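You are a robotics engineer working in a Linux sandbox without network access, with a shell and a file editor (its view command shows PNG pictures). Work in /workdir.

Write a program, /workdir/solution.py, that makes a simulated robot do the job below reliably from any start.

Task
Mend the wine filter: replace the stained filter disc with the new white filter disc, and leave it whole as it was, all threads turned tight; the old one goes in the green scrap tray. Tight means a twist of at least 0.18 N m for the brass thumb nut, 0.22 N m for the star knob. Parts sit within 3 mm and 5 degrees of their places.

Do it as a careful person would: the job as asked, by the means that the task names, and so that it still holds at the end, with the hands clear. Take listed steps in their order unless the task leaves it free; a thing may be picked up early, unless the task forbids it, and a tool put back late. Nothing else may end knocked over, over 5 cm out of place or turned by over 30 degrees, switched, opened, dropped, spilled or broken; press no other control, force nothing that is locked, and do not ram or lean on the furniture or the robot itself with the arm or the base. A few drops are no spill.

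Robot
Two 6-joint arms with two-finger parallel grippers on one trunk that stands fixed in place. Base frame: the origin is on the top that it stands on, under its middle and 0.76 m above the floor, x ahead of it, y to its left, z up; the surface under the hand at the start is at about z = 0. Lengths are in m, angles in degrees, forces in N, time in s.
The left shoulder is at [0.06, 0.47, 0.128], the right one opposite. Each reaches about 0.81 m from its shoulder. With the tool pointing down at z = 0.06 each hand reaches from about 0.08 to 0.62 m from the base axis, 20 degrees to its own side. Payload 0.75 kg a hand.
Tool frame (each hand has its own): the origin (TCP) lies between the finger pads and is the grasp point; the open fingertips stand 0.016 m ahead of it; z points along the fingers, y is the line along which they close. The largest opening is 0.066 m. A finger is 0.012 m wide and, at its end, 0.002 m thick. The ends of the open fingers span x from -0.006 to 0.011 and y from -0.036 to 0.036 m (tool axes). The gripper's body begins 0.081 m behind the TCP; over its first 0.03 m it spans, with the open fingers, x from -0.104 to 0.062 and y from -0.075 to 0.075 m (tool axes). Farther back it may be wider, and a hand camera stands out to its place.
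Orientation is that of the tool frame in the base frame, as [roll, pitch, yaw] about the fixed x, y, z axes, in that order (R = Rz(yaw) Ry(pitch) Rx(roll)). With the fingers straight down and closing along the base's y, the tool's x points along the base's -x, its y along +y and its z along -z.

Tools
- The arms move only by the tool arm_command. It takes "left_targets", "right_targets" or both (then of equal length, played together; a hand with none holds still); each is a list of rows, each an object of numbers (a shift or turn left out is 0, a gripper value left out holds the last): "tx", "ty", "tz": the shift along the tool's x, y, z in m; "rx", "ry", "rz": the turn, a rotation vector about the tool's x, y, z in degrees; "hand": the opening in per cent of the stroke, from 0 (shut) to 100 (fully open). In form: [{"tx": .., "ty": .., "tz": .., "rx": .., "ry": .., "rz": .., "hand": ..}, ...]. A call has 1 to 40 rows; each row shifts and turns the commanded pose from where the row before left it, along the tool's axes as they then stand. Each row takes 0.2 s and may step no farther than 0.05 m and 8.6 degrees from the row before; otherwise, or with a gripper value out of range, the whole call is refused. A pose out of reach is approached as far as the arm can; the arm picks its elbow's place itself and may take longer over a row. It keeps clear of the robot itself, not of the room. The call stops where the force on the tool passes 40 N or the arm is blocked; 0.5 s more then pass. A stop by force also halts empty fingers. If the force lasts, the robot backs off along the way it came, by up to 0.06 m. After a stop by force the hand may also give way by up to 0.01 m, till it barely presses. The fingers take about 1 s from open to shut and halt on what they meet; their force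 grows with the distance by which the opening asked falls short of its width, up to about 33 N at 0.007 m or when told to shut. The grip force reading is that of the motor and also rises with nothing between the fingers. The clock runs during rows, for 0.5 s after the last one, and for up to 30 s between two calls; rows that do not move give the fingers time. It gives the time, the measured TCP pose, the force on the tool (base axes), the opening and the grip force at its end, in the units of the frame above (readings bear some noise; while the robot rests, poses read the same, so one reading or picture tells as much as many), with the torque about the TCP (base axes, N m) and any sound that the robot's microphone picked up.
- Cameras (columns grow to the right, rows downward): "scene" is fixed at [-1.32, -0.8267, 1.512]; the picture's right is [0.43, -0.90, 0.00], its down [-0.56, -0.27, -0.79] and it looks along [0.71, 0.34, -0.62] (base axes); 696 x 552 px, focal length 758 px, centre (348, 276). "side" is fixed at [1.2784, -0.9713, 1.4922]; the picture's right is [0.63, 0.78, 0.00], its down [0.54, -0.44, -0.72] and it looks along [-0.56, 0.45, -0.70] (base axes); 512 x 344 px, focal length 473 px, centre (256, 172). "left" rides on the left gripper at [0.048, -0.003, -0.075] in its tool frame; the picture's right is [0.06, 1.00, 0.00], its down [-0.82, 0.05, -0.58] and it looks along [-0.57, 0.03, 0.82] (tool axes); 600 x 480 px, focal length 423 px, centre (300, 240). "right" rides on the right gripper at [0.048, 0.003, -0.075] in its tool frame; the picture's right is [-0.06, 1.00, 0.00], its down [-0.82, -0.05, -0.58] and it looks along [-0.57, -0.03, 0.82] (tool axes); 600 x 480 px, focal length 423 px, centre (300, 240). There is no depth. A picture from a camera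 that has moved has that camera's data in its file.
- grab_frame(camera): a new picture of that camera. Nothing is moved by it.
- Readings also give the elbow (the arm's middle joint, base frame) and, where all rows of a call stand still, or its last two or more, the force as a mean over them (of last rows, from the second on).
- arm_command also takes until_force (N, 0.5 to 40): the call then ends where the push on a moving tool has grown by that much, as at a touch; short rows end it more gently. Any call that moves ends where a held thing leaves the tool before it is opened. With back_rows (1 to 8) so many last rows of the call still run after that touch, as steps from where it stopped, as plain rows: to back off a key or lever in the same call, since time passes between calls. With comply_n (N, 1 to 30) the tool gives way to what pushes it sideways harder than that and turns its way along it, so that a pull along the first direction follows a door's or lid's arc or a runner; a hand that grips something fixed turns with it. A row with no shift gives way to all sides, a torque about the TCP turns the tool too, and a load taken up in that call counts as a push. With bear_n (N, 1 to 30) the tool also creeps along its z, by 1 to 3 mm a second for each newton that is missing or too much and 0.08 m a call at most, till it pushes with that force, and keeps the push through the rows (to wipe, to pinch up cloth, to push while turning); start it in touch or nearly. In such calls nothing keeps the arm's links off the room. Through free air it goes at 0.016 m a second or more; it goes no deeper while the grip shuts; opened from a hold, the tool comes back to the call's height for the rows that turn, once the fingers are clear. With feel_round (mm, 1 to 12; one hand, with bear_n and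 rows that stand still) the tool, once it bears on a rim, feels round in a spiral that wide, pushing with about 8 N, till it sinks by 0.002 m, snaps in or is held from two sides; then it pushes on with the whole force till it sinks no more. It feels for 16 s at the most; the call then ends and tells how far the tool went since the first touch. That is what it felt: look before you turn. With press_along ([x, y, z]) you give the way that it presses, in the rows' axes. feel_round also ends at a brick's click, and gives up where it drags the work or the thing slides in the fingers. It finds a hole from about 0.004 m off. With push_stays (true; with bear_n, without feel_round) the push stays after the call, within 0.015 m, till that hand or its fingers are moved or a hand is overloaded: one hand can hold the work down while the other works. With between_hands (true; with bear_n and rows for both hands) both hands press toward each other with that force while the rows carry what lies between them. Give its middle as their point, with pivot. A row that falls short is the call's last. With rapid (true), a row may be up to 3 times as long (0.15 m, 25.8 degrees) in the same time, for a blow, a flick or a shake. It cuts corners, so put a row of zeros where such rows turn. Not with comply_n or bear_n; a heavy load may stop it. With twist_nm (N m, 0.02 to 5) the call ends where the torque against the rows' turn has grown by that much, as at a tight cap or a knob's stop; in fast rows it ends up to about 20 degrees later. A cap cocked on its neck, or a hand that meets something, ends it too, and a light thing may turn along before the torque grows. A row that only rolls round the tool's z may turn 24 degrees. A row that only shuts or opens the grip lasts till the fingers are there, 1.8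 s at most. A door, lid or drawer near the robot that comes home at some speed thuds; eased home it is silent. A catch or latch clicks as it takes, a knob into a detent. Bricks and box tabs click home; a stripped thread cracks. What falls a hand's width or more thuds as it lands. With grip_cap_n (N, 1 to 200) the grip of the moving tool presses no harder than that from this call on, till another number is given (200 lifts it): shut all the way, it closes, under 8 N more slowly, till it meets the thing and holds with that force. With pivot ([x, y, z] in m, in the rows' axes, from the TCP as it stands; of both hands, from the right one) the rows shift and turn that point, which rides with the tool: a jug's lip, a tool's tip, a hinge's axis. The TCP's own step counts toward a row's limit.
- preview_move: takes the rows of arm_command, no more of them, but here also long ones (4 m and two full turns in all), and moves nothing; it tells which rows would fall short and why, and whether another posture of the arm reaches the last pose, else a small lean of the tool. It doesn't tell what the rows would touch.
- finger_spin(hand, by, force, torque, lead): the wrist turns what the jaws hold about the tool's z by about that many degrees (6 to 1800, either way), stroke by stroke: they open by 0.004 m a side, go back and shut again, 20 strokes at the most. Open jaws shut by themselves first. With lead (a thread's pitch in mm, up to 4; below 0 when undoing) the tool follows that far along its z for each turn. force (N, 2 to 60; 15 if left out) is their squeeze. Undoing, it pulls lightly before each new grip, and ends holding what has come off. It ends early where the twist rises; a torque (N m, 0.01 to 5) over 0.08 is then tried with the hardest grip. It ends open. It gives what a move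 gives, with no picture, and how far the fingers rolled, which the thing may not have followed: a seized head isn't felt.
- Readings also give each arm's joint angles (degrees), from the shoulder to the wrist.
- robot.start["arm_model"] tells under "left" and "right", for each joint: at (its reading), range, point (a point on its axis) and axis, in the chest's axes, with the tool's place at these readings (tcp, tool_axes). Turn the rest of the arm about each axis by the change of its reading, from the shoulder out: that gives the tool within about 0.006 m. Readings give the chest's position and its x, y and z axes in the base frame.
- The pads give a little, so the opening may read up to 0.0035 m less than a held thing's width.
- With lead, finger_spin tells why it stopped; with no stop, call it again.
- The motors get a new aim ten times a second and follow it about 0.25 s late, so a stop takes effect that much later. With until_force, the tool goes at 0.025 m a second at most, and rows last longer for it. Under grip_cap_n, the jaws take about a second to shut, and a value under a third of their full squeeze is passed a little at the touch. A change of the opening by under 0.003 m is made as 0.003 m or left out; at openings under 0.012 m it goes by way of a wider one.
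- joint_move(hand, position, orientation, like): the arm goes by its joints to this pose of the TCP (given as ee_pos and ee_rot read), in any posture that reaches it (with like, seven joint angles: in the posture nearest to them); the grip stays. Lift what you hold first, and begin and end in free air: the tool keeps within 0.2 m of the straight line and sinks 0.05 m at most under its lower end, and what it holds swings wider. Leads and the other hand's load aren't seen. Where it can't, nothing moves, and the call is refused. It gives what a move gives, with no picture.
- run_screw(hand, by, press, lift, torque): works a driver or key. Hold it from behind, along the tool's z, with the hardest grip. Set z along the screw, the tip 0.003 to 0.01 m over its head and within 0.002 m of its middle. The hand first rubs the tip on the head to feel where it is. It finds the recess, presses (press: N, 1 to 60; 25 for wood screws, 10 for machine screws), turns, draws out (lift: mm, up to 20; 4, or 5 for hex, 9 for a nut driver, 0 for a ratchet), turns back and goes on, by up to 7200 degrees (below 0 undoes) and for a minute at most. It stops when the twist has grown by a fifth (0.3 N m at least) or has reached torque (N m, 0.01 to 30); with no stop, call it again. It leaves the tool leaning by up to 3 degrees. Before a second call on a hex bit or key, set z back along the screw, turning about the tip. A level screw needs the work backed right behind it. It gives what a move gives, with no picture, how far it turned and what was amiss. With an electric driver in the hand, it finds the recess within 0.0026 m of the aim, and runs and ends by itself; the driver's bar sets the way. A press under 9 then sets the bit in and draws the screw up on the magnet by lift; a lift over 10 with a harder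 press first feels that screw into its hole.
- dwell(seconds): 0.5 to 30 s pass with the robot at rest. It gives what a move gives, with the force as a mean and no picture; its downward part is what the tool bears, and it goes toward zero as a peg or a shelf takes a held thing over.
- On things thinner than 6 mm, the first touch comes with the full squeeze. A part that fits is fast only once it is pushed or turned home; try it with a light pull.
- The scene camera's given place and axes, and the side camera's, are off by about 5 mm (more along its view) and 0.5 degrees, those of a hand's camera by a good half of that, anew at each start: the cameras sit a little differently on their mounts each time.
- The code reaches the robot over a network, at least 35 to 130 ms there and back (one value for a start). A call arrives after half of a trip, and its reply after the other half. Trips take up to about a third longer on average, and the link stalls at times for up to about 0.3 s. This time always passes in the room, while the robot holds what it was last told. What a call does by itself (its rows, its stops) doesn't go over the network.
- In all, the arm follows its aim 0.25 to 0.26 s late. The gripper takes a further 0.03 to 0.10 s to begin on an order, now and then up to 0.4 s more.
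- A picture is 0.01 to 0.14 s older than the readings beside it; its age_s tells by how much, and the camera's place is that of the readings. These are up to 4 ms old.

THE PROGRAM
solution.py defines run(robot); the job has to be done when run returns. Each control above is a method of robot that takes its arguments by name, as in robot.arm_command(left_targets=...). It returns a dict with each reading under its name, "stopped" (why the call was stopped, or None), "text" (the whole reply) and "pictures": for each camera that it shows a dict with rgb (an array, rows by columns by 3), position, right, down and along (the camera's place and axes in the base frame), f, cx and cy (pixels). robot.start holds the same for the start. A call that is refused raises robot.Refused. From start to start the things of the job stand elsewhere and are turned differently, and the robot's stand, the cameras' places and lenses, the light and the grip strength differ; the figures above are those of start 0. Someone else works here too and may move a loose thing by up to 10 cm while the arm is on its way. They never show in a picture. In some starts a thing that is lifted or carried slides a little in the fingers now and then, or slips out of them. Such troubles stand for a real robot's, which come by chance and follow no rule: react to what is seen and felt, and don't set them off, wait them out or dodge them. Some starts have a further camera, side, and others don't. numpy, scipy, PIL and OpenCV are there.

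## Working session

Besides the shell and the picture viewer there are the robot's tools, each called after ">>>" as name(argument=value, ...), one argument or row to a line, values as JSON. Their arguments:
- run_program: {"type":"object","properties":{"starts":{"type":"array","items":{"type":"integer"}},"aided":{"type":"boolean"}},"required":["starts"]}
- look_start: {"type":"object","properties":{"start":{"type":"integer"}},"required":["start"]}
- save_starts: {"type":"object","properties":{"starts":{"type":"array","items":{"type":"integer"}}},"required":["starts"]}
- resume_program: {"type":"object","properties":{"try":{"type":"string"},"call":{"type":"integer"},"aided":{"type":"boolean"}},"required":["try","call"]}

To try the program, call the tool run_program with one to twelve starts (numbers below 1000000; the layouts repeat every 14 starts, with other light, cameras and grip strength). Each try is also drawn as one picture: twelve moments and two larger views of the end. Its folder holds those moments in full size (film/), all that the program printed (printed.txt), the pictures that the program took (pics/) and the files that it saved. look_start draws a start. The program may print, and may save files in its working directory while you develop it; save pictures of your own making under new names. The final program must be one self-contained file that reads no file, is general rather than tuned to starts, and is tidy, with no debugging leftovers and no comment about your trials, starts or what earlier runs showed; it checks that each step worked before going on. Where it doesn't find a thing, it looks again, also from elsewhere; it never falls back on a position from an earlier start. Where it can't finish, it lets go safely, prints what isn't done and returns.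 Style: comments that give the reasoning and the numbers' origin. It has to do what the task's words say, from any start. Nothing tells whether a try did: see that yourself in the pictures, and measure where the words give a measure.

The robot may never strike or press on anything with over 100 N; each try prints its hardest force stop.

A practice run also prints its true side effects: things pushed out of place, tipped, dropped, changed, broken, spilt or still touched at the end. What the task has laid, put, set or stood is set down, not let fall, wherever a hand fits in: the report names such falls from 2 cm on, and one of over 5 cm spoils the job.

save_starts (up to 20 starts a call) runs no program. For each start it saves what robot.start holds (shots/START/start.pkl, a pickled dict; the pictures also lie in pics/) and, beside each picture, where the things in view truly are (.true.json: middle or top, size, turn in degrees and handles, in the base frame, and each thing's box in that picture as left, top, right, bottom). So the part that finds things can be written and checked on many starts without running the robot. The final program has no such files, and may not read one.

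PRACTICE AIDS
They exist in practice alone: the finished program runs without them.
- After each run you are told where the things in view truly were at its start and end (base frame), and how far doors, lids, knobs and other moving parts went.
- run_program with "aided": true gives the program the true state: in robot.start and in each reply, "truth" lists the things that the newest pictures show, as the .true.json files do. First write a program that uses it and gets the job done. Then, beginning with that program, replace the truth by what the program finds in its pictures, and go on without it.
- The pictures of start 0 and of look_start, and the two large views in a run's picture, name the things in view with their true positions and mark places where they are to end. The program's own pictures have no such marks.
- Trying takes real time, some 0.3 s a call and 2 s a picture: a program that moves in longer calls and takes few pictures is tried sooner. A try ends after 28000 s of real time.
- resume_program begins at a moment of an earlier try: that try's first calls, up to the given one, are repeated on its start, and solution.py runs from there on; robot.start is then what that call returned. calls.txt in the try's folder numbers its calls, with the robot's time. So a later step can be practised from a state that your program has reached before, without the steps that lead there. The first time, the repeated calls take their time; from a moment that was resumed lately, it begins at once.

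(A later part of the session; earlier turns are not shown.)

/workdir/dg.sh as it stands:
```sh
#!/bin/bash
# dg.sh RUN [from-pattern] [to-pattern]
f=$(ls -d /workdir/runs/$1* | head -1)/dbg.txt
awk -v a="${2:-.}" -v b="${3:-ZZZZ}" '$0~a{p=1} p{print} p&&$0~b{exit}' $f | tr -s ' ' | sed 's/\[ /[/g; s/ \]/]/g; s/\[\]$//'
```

```bash
cd /workdir && ./dg.sh 019 'hover new' | grep -v -e nudge -e 'grip 100' -e 'near regrip [0-9]* $' -e 'orbit [a-z ]* [0-9]* $' -e ' move ' -e 'roll [0-9]* q6' -e 'roll -8[0-9] ' -e ready| cut -c1-150 | sed 's/\[[0-9. -]*\] T \[[^,]*,[^,]*,/T[/'
```

```text
l 537.7 # hover new 418 
l 537.7 find new disc [275. 203.7 40.6] d [0.1 0.6 -0.3] score 0.82 share 0.88 hits 164 ph 55
l 555.5 # near new 436 
l 555.5 find new disc [275.3 204.1 40.7] d [0.4 0.4 0.1] score 0.74 share 0.89 hits 150 ph 52
l 560.7 grip 0 0.0286 33.2 [275.3 204.2 44.5] 
l 564.6 # side new disc 444 white (211, 86, 162) t0 y-107.0; dome (337, 112, 56) t8 y-86.0
l 566.2 # held new disc 446 white (245, -6, 48) t0 y-90.0; white (247, -7, 162) t0 y-108.0
l 566.2 held new disc [-0.1 0.2 3.8] [-0.1 0.] share 0.84 hits 111
l 567.3 # over new disc 448 white (247, -7, 154) t0 y-108.0
l 584.5 blocked at [251.3 -11.1 91.9]
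l 584.5 FIT new disc False [-0.8 0.6 -0.8]
l 584.5 # fitted new disc 467 white (245, -6, 48) t0 y-90.0; white (244, -6, 76) t0 y-108.0
l 593.9 # hover nut parked 473 white (244, -5, 76) t0 y-108.0
l 593.9 find thumb nut [409.9 297.2 14.] d [1. 3. 0.1] score 1.00 share 0.91 hits 41 ph 27
l 597.3 # orbit nut parked 476 white (245, -6, 48) t0 y-90.0
l 610.9 # near nut parked 490 
l 610.9 find thumb nut [410.3 297.4 14.2] d [0.3 0.2 0.2] score 1.00 share 0.73 hits 33 ph 28
l 617.1 grip 0 0.0286 32.8 [409.2 297.6 16.7] 
l 622.2 # side thumb nut 499 nut (213, 86, 156) t1 y-113.0
l 626.4 # held thumb nut 502 nut (247, -6, 156) t1 y47.0
l 626.4 held thumb nut [-0.9 0.1 1.6] [1.1 0.2] share 0.83 hits 25
l 630.2 # over thumb nut 507 nut (245, -7, 144) t1 y47.0
l 639.8 blocked at [251.5 -11.7 115.5]
l 639.8 FIT thumb nut False [-0.9 0.9 6.]
l 639.8 # fitted thumb nut 518 white (245, -5, 76) t0 y-108.0; nut (245, -6, 108) t0 y47.0
l 649.8 roll -320 q6 -164.4 lead -0.9 T[ 0.14] 0.0286 
l 649.8 # turned 521 nut (245, -6, 106) t0 y87.0
l 652.7 blocked at [252. -12. 113.5]
l 652.7 pull False
l 660.1 find thumb nut [251.2 -10.4 110.2] d [-0.8 1.6 0.7] score 0.92 share 0.58 hits 26 ph 31
l 665.3 grip 0 0.0289 32.7 [251.2 -9.9 110.4] 
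l 674.6 roll -330 q6 -164.5 lead -0.8 T[ 0.17] 0.0286 
l 674.6 # turned 537 nut (245, -6, 105) t0 y117.0
l 681.9 find thumb nut [251.2 -9. 104.6] d [0.4 1.6 0.4] score 0.87 share 0.24 hits 11 ph 13
l 686.2 grip 0 0.0289 32.1 [250.6 -8.5 106.2] 
l 697.1 REBASE stopped in row 25 (left hand): the torque grew by the amount asked; the commanded pose is now the measured one ['stopped in row 25 (lef
l 697.1 roll -330 q6 -115.4 lead 0.0 T[ -0.16] 0.0286 ['stopped in row 25 (left hand): the torque grew by the amount 
l 697.1 # turned 549 white (245, -6, 48) t1 y-93.0; white (245, -7, 76) t1 y-112.0; nut (245, -6, 103) t0 y-164.0
l 703.3 # near regrip 554 white (245, -6, 48) t0 y-92.0; white (245, -6, 76) t0 y-112.0; nut (245, -6, 103) t0 y-163.0
l 703.3 find thumb nut [254.3 -10. 100.7] d [5.4 1.2 0.1] score 0.84 share 0.20 hits 9 ph 17
l 707.7 grip 0 0.0289 32.9 [253.5 -10.1 101.8] 
l 709.6 roll -3 q6 87.8 lead -1.2 T[ 0.2] 0.0289 
l 709.6 # tight 561 white (245, -6, 76) t0 y-111.0; nut (245, -6, 103) t0 y-166.0
l 710.6 roll -3 q6 84.8 lead -1.2 T[ 0.17] 0.0289 
l 710.6 # tight 563 white (245, -6, 48) t0 y-92.0; white (244, -6, 76) t0 y-114.0; nut (245, -6, 103) t0 y-170.0
l 711.6 roll -3 q6 81.8 lead -1.2 T[ 0.19] 0.0289 
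l 711.6 # tight 565 white (244, -6, 76) t0 y-117.0; nut (245, -6, 103) t0 y-173.0
l 712.7 roll -3 q6 78.7 lead -1.1 T[ 0.17] 0.0289 
l 712.7 # tight 567 white (245, -6, 48) t0 y-92.0; white (244, -6, 76) t0 y-120.0; nut (245, -6, 103) t0 y-176.0
l 713.7 roll -3 q6 75.5 lead -0.9 T[ 0.12] 0.0289 
l 713.7 # tight 569 white (244, -6, 76) t0 y-123.0; nut (245, -6, 103) t0 y-179.0
l 714.7 roll -3 q6 72.7 lead -1.1 T[ 0.21] 0.0289 
l 714.7 # tight 571 white (245, -6, 48) t0 y-92.0; white (244, -6, 76) t0 y-126.0; nut (245, -6, 103) t0 y178.0
l 715.8 roll -3 q6 69.7 lead -1.1 T[ 0.17] 0.0289 
l 715.8 # tight 573 white (244, -6, 76) t0 y-129.0; nut (245, -6, 103) t0 y175.0
l 716.8 roll -3 q6 66.6 lead -1.0 T[ 0.18] 0.0289 
l 716.8 # tight 575 white (245, -6, 48) t0 y-92.0; white (244, -6, 76) t0 y-132.0; nut (245, -6, 103) t0 y172.0
l 717.8 roll -3 q6 63.6 lead -1.0 T[ 0.16] 0.0289 
l 717.8 # tight 577 white (244, -6, 76) t0 y-135.0; nut (245, -6, 103) t0 y169.0
l 718.9 roll -3 q6 60.7 lead -1.1 T[ 0.15] 0.0289 
l 718.9 # tight 579 white (245, -6, 48) t0 y-92.0; white (244, -6, 76) t0 y-138.0; nut (245, -6, 103) t0 y166.0
l 719.9 roll -3 q6 57.8 lead -1.2 T[ 0.23] 0.0289 
l 719.9 # tight 581 white (244, -6, 76) t0 y-141.0; nut (245, -6, 103) t0 y163.0
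l 720.9 roll -3 q6 54.7 lead -1.1 T[ 0.22] 0.0289 
l 720.9 # tight 583 white (245, -6, 48) t0 y-92.0; white (244, -6, 76) t0 y-144.0; nut (245, -6, 103) t0 y160.0
l 721.9 roll -3 q6 51.8 lead -1.2 T[ 0.19] 0.0289 
l 721.9 # tight 585 white (244, -6, 76) t0 y-147.0; nut (245, -6, 103) t0 y157.0
l 723.0 roll -3 q6 48.9 lead -1.3 T[ 0.19] 0.0289 
l 723.0 # tight 587 white (245, -6, 48) t0 y-92.0; white (245, -6, 76) t0 y-150.0; nut (245, -6, 103) t0 y154.0
l 731.0 # hover dome parked 593 
l 731.0 find dome [408.5 168.8 94.9] d [-19.6 -17.7 0.] score 0.09 share 0.00 hits 0 ph 37
l 748.4 # near dome parked 610 
l 748.4 find dome [405.5 161.8 94.9] d [-3. -7. 0.] score 0.09 share 0.00 hits 0 ph 41
l 755.7 grip 0 0.0 25.4 [402.9 158.6 98.] 
l 760.2 # side dome 620 dome (332, 105, 56) t7 y-87.0
```

```bash
cd /workdir && ls
```

```text
__pycache__
an1.py
an2.py
an3.py
an4.py
an5.py
an6.py
an7.py
an8.py
an9.py
core_a.py
core_v.py
dev.py
dg.sh
ex1.py
ex2.py
ex3.py
fit0.py
fit1.py
hook.py
job.py
mont.py
off.py
parts.py
pics
pv.py
runs
shots
solution.py
start0
t1.py
v
vz.py
```

```bash
cd /workdir && cat core_v.py parts.py
```

```text
import numpy as np
import cv2
from scipy.optimize import least_squares
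from scipy.spatial.transform import Rotation

UP = np.array([0.0, 0.0, 1.0])
RAD = np.pi / 180


def turn(vector):
    """Rotation matrix of a rotation vector (radians)."""
    return cv2.Rodrigues(np.asarray(vector, float))[0]


def turn_of(matrix):
    """Rotation vector (radians) of a rotation matrix."""
    return Rotation.from_matrix(matrix).as_rotvec()


def upright(heading):
    """Tool axes with the fingers straight down and the camera looking toward heading."""
    return turn(UP * heading) @ np.diag([-1.0, 1.0, -1.0])


def unit(vector):
    return vector / np.linalg.norm(vector, axis=-1, keepdims=True)


def sample(image, pixels):
    """Bilinear values of an image at an (n, m, 2) array of pixel places."""
    return cv2.remap(image, pixels.astype(np.float32), None, cv2.INTER_LINEAR,
                     borderMode=cv2.BORDER_REPLICATE)


class View:
    def __init__(self, picture, table_colour, axes, place, hidden=None):
        self.f, self.centre = picture["f"], np.array([picture["cx"] - 0.5, picture["cy"] - 0.5])
        self.axes, self.place = axes, place
        self.raw = picture["rgb"]
        rgb = cv2.GaussianBlur(picture["rgb"].astype(np.float32), (0, 0), 0.7) / table_colour.astype(np.float32)
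        soft = np.log(cv2.GaussianBlur(rgb, (0, 0), 0.8) + 0.08)
        red, green, blue = cv2.split(soft)
        self.channel = {
            "colour": rgb,
            "light": rgb.mean(axis=2),
            "warm": red - blue,
            "cream": (rgb[..., 0] + rgb[..., 1]) / 2 - 0.75 * rgb[..., 2],
            "red": red - green,
            "yellow": green - blue,
            "green": green - np.maximum(red, blue),
        }
        self.free = np.ones(rgb.shape[:2], np.float32)
        if hidden is not None:
            self.free[hidden] = 0
        self.free[:3] = self.free[-3:] = self.free[:, :3] = self.free[:, -3:] = 0

    def project(self, points):
        local = (points - self.place) @ self.axes
        return self.centre + self.f * local[..., :2] / np.maximum(local[..., 2:], 1e-3)

    def from_above(self, middle, reach, cell):
        """Pixel places of a level square grid about middle: rows along x, columns along y."""
        steps = np.arange(-round(reach / cell), round(reach / cell) + 1) * cell
        grid = np.stack(np.meshgrid(steps, steps, [0.0], indexing="ij"), axis=-1)[:, :, 0]
        return self.project(middle + grid), steps

    def edges(self, pixels, normals, channel, sign, width):
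        """The strongest edge within width pixels along each normal: its offset and its step."""
        along = np.arange(-width - 1.5, width + 1.6, 0.5)
        places = pixels[:, None] + along[None, :, None] * normals[:, None]
        profile = sample(self.channel[channel], places)
        step = profile[:, 4:] - profile[:, :-4]
        if sign:
            step = sign * step
        else:
            step = np.abs(step) if step.ndim == 2 else np.sqrt((step ** 2).mean(axis=2))
        along = along[2:-2]
        free = sample(self.free, places)[:, 2:-2] > 0.99
        best = np.argmax((step * free * (1 - 0.4 * (along / width) ** 2))[:, 1:-1], axis=1) + 1
        rows = np.arange(len(best))
        before, peak, after = (step[rows, best + k] for k in (-1, 0, 1))
        offset = along[best] + 0.25 * np.clip((before - after) / np.minimum(before - 2 * peak + after, -1e-6), -2, 2)
        return offset, peak * free[rows, best], free[:, len(along) // 2]


class Ring:
    """An edge round a part's axis. half: +1 only the side toward the camera, -1 only the far side."""

    def __init__(self, radius, height, channel, sign, half=0, step=0.04, coarse=False, lobes=0.0):
        self.radius, self.height, self.channel, self.sign = radius, height, channel, sign
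        self.half, self.step, self.coarse = half, step, coarse
        angle = np.arange(0, 2 * np.pi, 2 * np.pi / int(np.clip(radius * 3000, 36, 96)))
        radii = radius + lobes * np.cos(6 * angle)
        self.points = np.c_[radii * np.cos(angle), radii * np.sin(angle), np.full(len(angle), height)]
        self.outward = unit(np.cross(np.roll(self.points, -1, 0) - np.roll(self.points, 1, 0), UP))


def search(view, rings, middle, reach, cell=0.001, blur=1.5):
    """Scores of upright parts on a grid about middle."""
    total = 0
    rings = [ring for ring in rings if ring.coarse]
    for ring in rings:
        pad = int(ring.radius / cell) + 3
        pixels, steps = view.from_above(middle + UP * ring.height, (round(reach / cell) + pad) * cell, cell)
        plane = np.atleast_3d(cv2.GaussianBlur(sample(view.channel[ring.channel], pixels), (0, 0), blur))
        free = cv2.erode(sample(view.free, pixels), np.ones((5, 5)))
        slope = np.array(np.gradient(plane, axis=(0, 1))) * blur * 2.5
        size = np.sqrt((slope ** 2).sum(axis=0).mean(axis=2))
        slope *= (free / np.maximum(size, 2 * ring.step))[..., None]
        kernels = np.zeros((3, 2 * pad + 1, 2 * pad + 1), np.float32)
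        angle = np.linspace(0, 2 * np.pi, 240, endpoint=False)
        out = np.c_[np.cos(angle), np.sin(angle)]
        if ring.half:
            out = out[ring.half * out @ (view.place - middle)[:2] > 0]
        i, j = np.round(pad + out * ring.radius / cell).astype(int).T
        if ring.sign:
            fields, weights = slope, ring.sign * out
        else:
            fields = [slope[0] ** 2 - slope[1] ** 2, 2 * slope[0] * slope[1]]
            weights = np.c_[out[:, 0] ** 2 - out[:, 1] ** 2, 2 * out[:, 0] * out[:, 1]]
        for k in (0, 1):
            np.add.at(kernels[k], (i, j), weights[:, k] / len(out))
            total = total + cv2.matchTemplate(fields[k].mean(axis=2).astype(np.float32), kernels[k], cv2.TM_CCORR)
    i, j = np.unravel_index(np.argmax(total), total.shape)
    return middle + np.array([steps[i + pad], steps[j + pad], 0]), total[i, j] / len(rings)


def refine(view, rings, place, axes, give, widths=(8, 5, 3, 2, 2)):
    """give: how far (m) the part may lie above or below place, and how far (rad) it may lean."""
    first_place, first_axes = place, axes
    for width in widths:
        found, visible = [], 0
        for ring in (ring for ring in rings if ring.coarse or width <= 3):
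            points = place + ring.points @ axes.T
            outward = ring.outward @ axes.T
            pixels = view.project(points)
            tangent = view.project(points + 1e-4 * np.cross(axes[:, 2], outward)) - pixels
            normals = unit(np.c_[tangent[:, 1], -tangent[:, 0]])
            normals *= np.sign(((view.project(points + 1e-4 * outward) - pixels) * normals).sum(1))[:, None]
            offset, step, free = view.edges(pixels, normals, ring.channel, ring.sign, width)
            if ring.half:
                free &= ring.half * ((view.place - points) * outward).sum(1) > 0
            use = free & (step > ring.step)
            visible += free.sum()
            found.append((ring.points[use], (pixels + offset[:, None] * normals)[use], normals[use]))
        points, pixels, normals = (np.concatenate(column) for column in zip(*found))
        if len(points) < 12:
            return place, axes, 0.0, 0

        def misses(x):
            moved = view.project(place + x[:3] + points @ (turn(x[3:]) @ axes).T)
            return ((moved - pixels) * normals).sum(1)

        for _ in range(4):
            miss = misses(np.zeros(6))
            slope = np.array([(misses(1e-5 * e) - miss) / 1e-5 for e in np.eye(6)]).T
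            weight = 0.25 / (1 + (miss / max(0.5, width / 4)) ** 2)
            prior = 1 / np.array([0.02, 0.02, give[0], give[1], give[1], 0.3]) ** 2
            drift = np.r_[0, 0, place[2] - first_place[2], np.cross(first_axes[:, 2], axes[:, 2])[:2], 0]
            x = -np.linalg.solve(slope.T @ (slope * weight[:, None]) + np.diag(prior),
                                 slope.T @ (weight * miss) + prior * drift)
            place, axes = place + x[:3], turn(x[3:]) @ axes
    hits = (np.abs(misses(np.zeros(6))) < 1.0).sum()
    view.debug = (pixels, misses(np.zeros(6)))
    return place, axes, hits / max(visible, 1), hits
from core_a import *


class Part:
    def __init__(self, name, height, seat, width, rings, turns=0, phases=(0,)):
        self.name, self.height, self.seat, self.width = name, height, seat, width
        self.rings, self.turns, self.phases = rings, turns, phases


def disc_rings(channel):
    return [Ring(0.0475, -0.0166, channel, -1, -1, coarse=True), Ring(0.0475, -0.0157, channel, -1, 1, coarse=True),
            Ring(0.015, 0, channel, 1, -1, coarse=True), Ring(0.015, -0.0166, channel, 1, 1, coarse=True),
            Ring(0.05, -0.0157, "colour", 0, -1)]


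NEW = Part("new disc", 0.028, 0.090, 0.0286, disc_rings("cream"))
OLD = Part("stained disc", 0.028, 0.090, 0.0286, disc_rings("red"))
NUT = Part("thumb nut", 0.015, 0.105, 0.0286, [Ring(0.0153, 0, "yellow", -1, step=0.1, coarse=True)], 3)
DOME = Part("dome", 0.096, 0.126, 0.0351,
            [Ring(0.0181, 0, "colour", 0, step=0.02, coarse=True), Ring(0.0068, 0, "colour", 0, step=0.02, coarse=True),
             Ring(0.0181, -0.0134, "colour", 0, 1, step=0.02)])
KNOB = Part("star knob", 0.027, 0.153, 0.0394,
            [Ring(0.0197, -0.002, "light", 1, -1, step=0.08, coarse=True, lobes=0.00175),
             Ring(0.0193, -0.0134, "light", 1, 1, step=0.05, coarse=True, lobes=0.00175)], 6, (0, 15, 30, 45))
```

```bash
cd /workdir && cat core_a.py
```

```text
from core_v import *
from hook import changed

class Failed(Exception):
    pass

def finger_edges(opening):
    """Three straight edges of each finger's outline in the tool frame: points, and a way off the finger."""
    along = np.linspace(0, 1, 20)[:, None]
    for side in (-1, 1):
        y = side * opening / 2
        yield np.array([0.0070, y, 0.016]) + along * [-0.007, 0, 0], side
        yield np.array([-0.0014, y, 0.016]) + (0.003 + 0.037 * along) * [-0.355, side * 0.10, -1], side
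        yield np.array([0.0084, y + side * 0.0021, 0.016]) + (0.003 + 0.02 * along) * [0.20, side * 0.435, -1], -side


class Arm:
    def __init__(self, robot, side):
        self.robot, self.side = robot, side
        start = robot.start
        model = start["arm_model"][side]
        self.live = [j for j, axis in enumerate(model["axis"]) if any(axis)]
        chest = np.array(start["chest position"])
        self.joint_axes = unit(np.array(model["axis"])[self.live])
        self.joint_points = np.array(model["point"])[self.live] + chest
        self.q_model = np.array(model["at"])[self.live] * RAD
        self.limits = np.array(model["range"])[self.live] * RAD
        u, _, v = np.linalg.svd(np.array(model["tool_axes"]).T)
        self.model_axes, self.model_tcp = u @ v, np.array(model["tcp"]) + chest
        self.shoulder = self.joint_points[1]
        self.errors = np.zeros(14)
        self.sightings = []
        self.take(start)
        self.q_told = self.q.copy()
        self.leads = np.array([[0.3, -0.3, 0.0, 0.2, 0.3, 0.3], [-0.3, -1.8, -1.1, -0.2, -0.3, -0.3]]) * RAD
        picture = start["pictures"][side]
        axes = self.fk(self.q)[1]
        u, _, v = np.linalg.svd(axes.T @ np.array([picture["right"], picture["down"], picture["along"]]).T)
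        self.camera_axes = u @ v
        self.camera_place = axes.T @ (picture["position"] - self.fk(self.q)[0])
        self.finger_marks = None
        self.table_colour = table_colour(picture['rgb'])

    def fk(self, q):
        """TCP, tool axes and Jacobian at joint angles q."""
        axes, shift, ways, points = np.eye(3), np.zeros(3), [], []
        for way, point, angle in zip(self.joint_axes, self.joint_points, q - self.q_model):
            ways.append(axes @ way)
            points.append(axes @ point + shift)
            step = turn(way * angle)
            axes, shift = axes @ step, shift + axes @ (point - step @ point)
        tcp = axes @ self.model_tcp + shift
        return tcp, axes @ self.model_axes, np.r_[np.cross(ways, tcp - np.array(points)).T, np.array(ways).T]

    def ik(self, tcp, axes, q):
        for _ in range(40):
            now, now_axes, jacobian = self.fk(q)
            miss = np.r_[tcp - now, turn_of(axes @ now_axes.T)]
            if np.abs(miss).max() < 2e-5:
                return q
            step = np.linalg.solve(jacobian.T @ jacobian + 1e-6 * np.eye(6), jacobian.T @ miss)
            q = q + step * min(1, 0.3 / np.abs(step).max())
        return None

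    def take(self, reply):
        self.reply = reply
        q = np.array(reply[self.side + "_joint angles"])[self.live] * RAD
        axes = Rotation.from_euler("xyz", reply[self.side + "_ee_rot"], degrees=True).as_matrix()
        fine = self.ik(np.array(reply[self.side + "_ee_pos"]), axes, q)
        self.q = q if fine is None else fine
        self.opening = reply[self.side + "_grip_width"]
        return reply

    def pose(self, q=None, errors=None):
        q, errors = self.q if q is None else q, self.errors if errors is None else errors
        tcp, axes, _ = self.fk(q + errors[:6])
        return tcp + errors[6:9], axes

    def mount(self, errors):
        return self.camera_place + errors[9:12], turn([errors[12], errors[13], 0]) @ self.camera_axes

    def camera(self, q=None, errors=None):
        tcp, axes = self.pose(q, errors)
        place, own_axes = self.mount(self.errors if errors is None else errors)
        return tcp + axes @ place, axes @ own_axes

    def joints_for(self, tcp, axes, near):
        q = self.ik(tcp - self.errors[6:9], axes, near + self.errors[:6])
        if q is None:
            return None
        q = q - self.errors[:6]
        return q if np.all((q > self.limits[:, 0] + 2 * RAD) & (q < self.limits[:, 1] - 2 * RAD)) else None

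    def mark_fingers(self, picture):
        view = View(picture, np.full(3, 120.0), None, None)
        view.channel["light"] = np.minimum(view.channel["colour"].max(axis=2), 1)
        errors = self.errors.copy()
        for width in (30, 20, 10, 4, 2):
            view.place, view.axes = self.mount(errors)
            marks = []
            for points, sign in finger_edges(self.opening):
                pixels = view.project(points)
                tangent = unit(pixels[-1] - pixels[0])
                normals = np.tile([-tangent[1], tangent[0]], (len(points), 1))
                offset, step, free = view.edges(pixels, normals, "light", sign, width)
                use = step > 0.1
                marks.append((points[use], (pixels + offset[:, None] * normals)[use], normals[use]))
            self.finger_marks = view, *(np.concatenate(column) for column in zip(*marks))
            errors[9:12] = least_squares(lambda x: self.finger_misses(np.r_[errors[:9], x, errors[12:]]), errors[9:12],
                                         loss="cauchy", f_scale=max(0.5, width / 5), x_scale=1e-3).x
        self.errors = errors
        return (np.abs(self.finger_misses(errors)) < 1.5).sum()

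    def finger_misses(self, errors):
        view, points, pixels, normals = self.finger_marks
        view.place, view.axes = self.mount(errors)
        return ((view.project(points) - pixels) * normals).sum(1)

    def calibrate(self):
        """sightings: (q, name, place in camera, axis in camera)"""
        names = sorted({s[1] for s in self.sightings})
        spread = np.r_[np.array([3, 2, 2, 5, 3, 5]) * RAD, [0.01] * 3, [0.004] * 3, [0.3 * RAD] * 2]

        def misses(x):
            errors, out = x[:14], []
            for q, name, place, axis in self.sightings:
                camera, axes = self.camera(q, errors)
                target = x[14 + 3 * names.index(name):][:3]
                off = place - (target - camera) @ axes
                depth = off @ unit(place)
                out += [(off - 0.6 * depth * unit(place)) / 0.0004, (axes @ axis)[:2] / (0.25 * RAD),
                        (self.pose(q, errors)[0] - self.fk(q)[0]) / (0.008 * len(self.sightings) ** 0.5)]
            return np.concatenate(out + [errors / spread, self.finger_misses(errors) / 3])

        seen = {name: self.camera(q)[0] + self.camera(q)[1] @ place for q, name, place, _ in self.sightings}
        first = np.r_[self.errors, np.concatenate([seen[name] for name in names])]
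        x = least_squares(misses, first, x_scale=np.r_[spread, [0.01] * (len(first) - 14)], max_nfev=8).x
        fit = least_squares(misses, x, loss="soft_l1", x_scale=np.r_[spread, [0.01] * (len(first) - 14)], max_nfev=6)
        self.errors = fit.x[:14]
        self.calib_fun = fit.fun
        return {name: fit.x[14 + 3 * k:17 + 3 * k] for k, name in enumerate(names)}

    # motion
    def say(self, *a):
        with open("dbg.txt", "a") as f:
            print(self.side[0], "%.1f" % self.reply["t"], *a, file=f)

    def send(self, told, hand=None, still=1, **options):
        tcp, axes, _ = self.fk(self.q_told)
        rows = []
        for q in told:
            next_tcp, next_axes, _ = self.fk(q)
            step = np.r_[axes.T @ (next_tcp - tcp), turn_of(axes.T @ next_axes) / RAD]
            rows.append(dict(zip(("tx", "ty", "tz", "rx", "ry", "rz"), map(float, step))))
            tcp, axes, self.q_told = next_tcp, next_axes, q
        rows += [{} for _ in range(still)]
        if hand is not None:
            rows[0]["hand"] = hand
        for k in range(0, len(rows), 40):
            reply = self.take(self.robot.arm_command(**{self.side + "_targets": rows[k:k + 40]}, **options))
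            if reply["stopped"] or "out of reach" in reply["text"]:
                self.say("REBASE", reply["stopped"], extra(reply))
                self.rebase()
                break
        return reply

    def rebase(self):
        self.q_told = self.q.copy()

    def jump(self, q):
        tcp, axes, _ = self.fk(q + self.leads.mean(axis=0))
        like = np.zeros(7)
        like[self.live] = q / RAD
        self.take(self.robot.joint_move(hand=self.side, position=tcp.tolist(), like=like.tolist(),
                                        orientation=Rotation.from_matrix(axes).as_euler("xyz", degrees=True).tolist()))
        self.q_told = q + self.leads.mean(axis=0)

    def heading(self):
        axes = self.pose()[1]
        return np.arctan2(-axes[1, 0], -axes[0, 0])

    def bearing(self, place):
        return np.arctan2(*(place - self.shoulder)[1::-1])

    def follow(self, path, gain=0.6, **options):
        """Run through wanted joint angles, each told with the lead that its friction needs."""
        last, lead, way, told = self.q, self.q_told - self.q, np.zeros(6, int), []
        for q in path:
            moves = np.abs(q - last) > 0.02 * RAD
            way = np.where(moves, np.sign(q - last), way).astype(int)
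            lead = np.where(moves, np.where(way > 0, *self.leads), lead)
            last = np.where(moves, q, last)
            told.append(last + lead)
        reply = self.send(told, **options)
        if not reply["stopped"]:
            short = np.clip(last - self.q, -RAD, RAD) * gain
            self.leads += [short * (way > 0), short * (way < 0)]
            overlap = np.maximum(self.leads[1] - self.leads[0] + 0.15 * RAD, 0)
            self.leads += [overlap * (way < 0), -overlap * (way > 0)]
        return reply

    def path_to(self, tcp, axes, step, start=None):
        q = self.q if start is None else start
        now, now_axes = self.pose(q)
        spin = turn_of(now_axes.T @ axes)
        count = int(max(1, np.ceil(np.linalg.norm(tcp - now) / step), np.ceil(np.linalg.norm(spin) / (6.5 * RAD))))
        path = []
        for k in range(1, count + 1):
            q = self.joints_for(now + (tcp - now) * k / count, now_axes @ turn(spin * k / count), q)
            if q is None:
                raise Failed("out of reach")
            path.append(q)
        return path

    def move(self, tcp, axes, step=0.025, **options):
        reply = self.follow(self.path_to(tcp, axes, step), **options)
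        self.say("move", (tcp * 1000).round(1), "miss", ((self.pose()[0] - tcp) * 1000).round(1), (turn_of(self.pose()[1] @ axes.T) / RAD).round(1))
        return reply

    def nudge(self, tcp, axes, **options):
        now, now_axes = self.pose()
        jacobian = self.fk(self.q + self.errors[:6])[2]
        step = np.linalg.solve(jacobian, np.r_[tcp - now, turn_of(axes @ now_axes.T)])
        step[3:] *= np.abs(step[3:]) > np.array([0.4, 0.2, 1.0]) * RAD
        step[:3] += np.linalg.solve(jacobian[:3, :3], tcp - now - jacobian[:3] @ step)
        count = int(np.ceil(np.abs(step).max() / (4 * RAD)))
        reply = self.follow([self.q + step * (k + 1) / count for k in range(count)], **options)
        self.say("  nudge", (tcp * 1000).round(1), ((self.pose()[0] - tcp) * 1000).round(1), (turn_of(self.pose()[1] @ axes.T) / RAD).round(1))
        return reply

    def slide(self, tcp, axes, step=0.004, give=0.007, within=0.001, play=0.0):
        """Straight up or down to tcp in short steps, each aimed anew. False where something is in the way."""
        way = np.sign(tcp[2] - self.pose()[0][2])
        short, free = 0, None
        while True:
            now = self.pose()[0]
            left = way * (tcp[2] - now[2])
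            if left < within:
                return True
            if short < 0.002:
                free = self.leads.copy()
            asked = min(step, left)
            reply = self.nudge(np.r_[tcp[:2] + np.clip((now - tcp)[:2], -play, play), now[2] + way * asked], axes)
            short = max(0, short + 0.6 * (asked - way * (self.pose()[0][2] - now[2])))
            if short > give or reply["stopped"]:
                self.leads = free
                self.say("  blocked at", (self.pose()[0] * 1000).round(1))
                return False

    def settle(self, tcp, axes, within=0.0006):
        for _ in range(8):
            now, now_axes = self.pose()
            if np.all(np.abs((now - tcp) @ now_axes) < [within, 1.5 * within, 0.0015]):
                return
            self.nudge(tcp, axes)
        self.say("  UNSETTLED")

    def relax(self):
        self.send([self.q + self.leads.mean(axis=0)])

    def grip(self, hand, still=0, **options):
        reply = self.send([], hand=hand, still=1 + still, **options)
        self.say("grip", hand, self.opening, reply[self.side + "_finger_force"], (self.pose()[0] * 1000).round(1), extra(reply))
        return reply

    def roll(self, angle, rate=20, **options):
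        count = int(np.ceil(abs(angle) / (rate * RAD)))
        reply = self.send([self.q_told + np.r_[0, 0, 0, 0, 0, angle * (k + 1) / count] for k in range(count)], **options)
        self.say("roll", round(angle / RAD), "q6", (self.q[5] / RAD).round(1), "lead", ((self.q_told - self.q)[5] / RAD).round(1), (self.pose()[0] * 1000).round(1), "T", reply[self.side + "_ft_torque"], self.opening, extra(reply))
        return reply

    def look(self, tag=''):
        reply = self.robot.grab_frame(camera=self.side)
        self.truth = reply.get("truth")
        picture = reply["pictures"][self.side]
        place, axes = self.camera()
        view = View(picture, self.table_colour, axes, place, self.hidden(picture))
        view.q = self.q
        self.robot.views.append((tag, self.side, len(self.robot.log) - 1, self.q.copy(), self.errors.copy(), self.opening))
        self.say('#', tag, len(self.robot.log) - 1, changed(self.truth))
        return view

    def hidden(self, picture):
        view = self.finger_marks[0]
        view.place, view.axes = self.mount(self.errors)
        mask = np.zeros(picture["rgb"].shape[:2], np.uint8)
        for side in (-1, 1):
            y = side * self.opening / 2
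            outline = [[-0.0014, y, 0.016], [0.0084, y, 0.016], [0.0084, y + side * 0.0021, 0.016],
                       [0.0204, y + side * 0.0282, -0.044], [0.0204, y + side * 0.03, -0.058], [-0.027, y + side * 0.03, -0.058],
                       [-0.027, y + side * 0.0072, -0.056]]
            cv2.fillPoly(mask, [np.round(view.project(np.array(outline))).astype(np.int32)], 1)
        return cv2.dilate(mask, np.ones((9, 9))) > 0


def extra(r):
    return [l for l in r["text"].split("\n") if not l.startswith(("t:", "left_", "right_", "chest", "head", "left joints", "right joints"))]


def table_colour(rgb):
    pixels = rgb[::4, ::4].reshape(-1, 3).astype(float) + 1
    pixels = pixels[pixels.mean(axis=1) > 80]
    cool = pixels[:, 2] / pixels[:, 0]
    return np.median(pixels[cool > np.median(cool)], axis=0)
```

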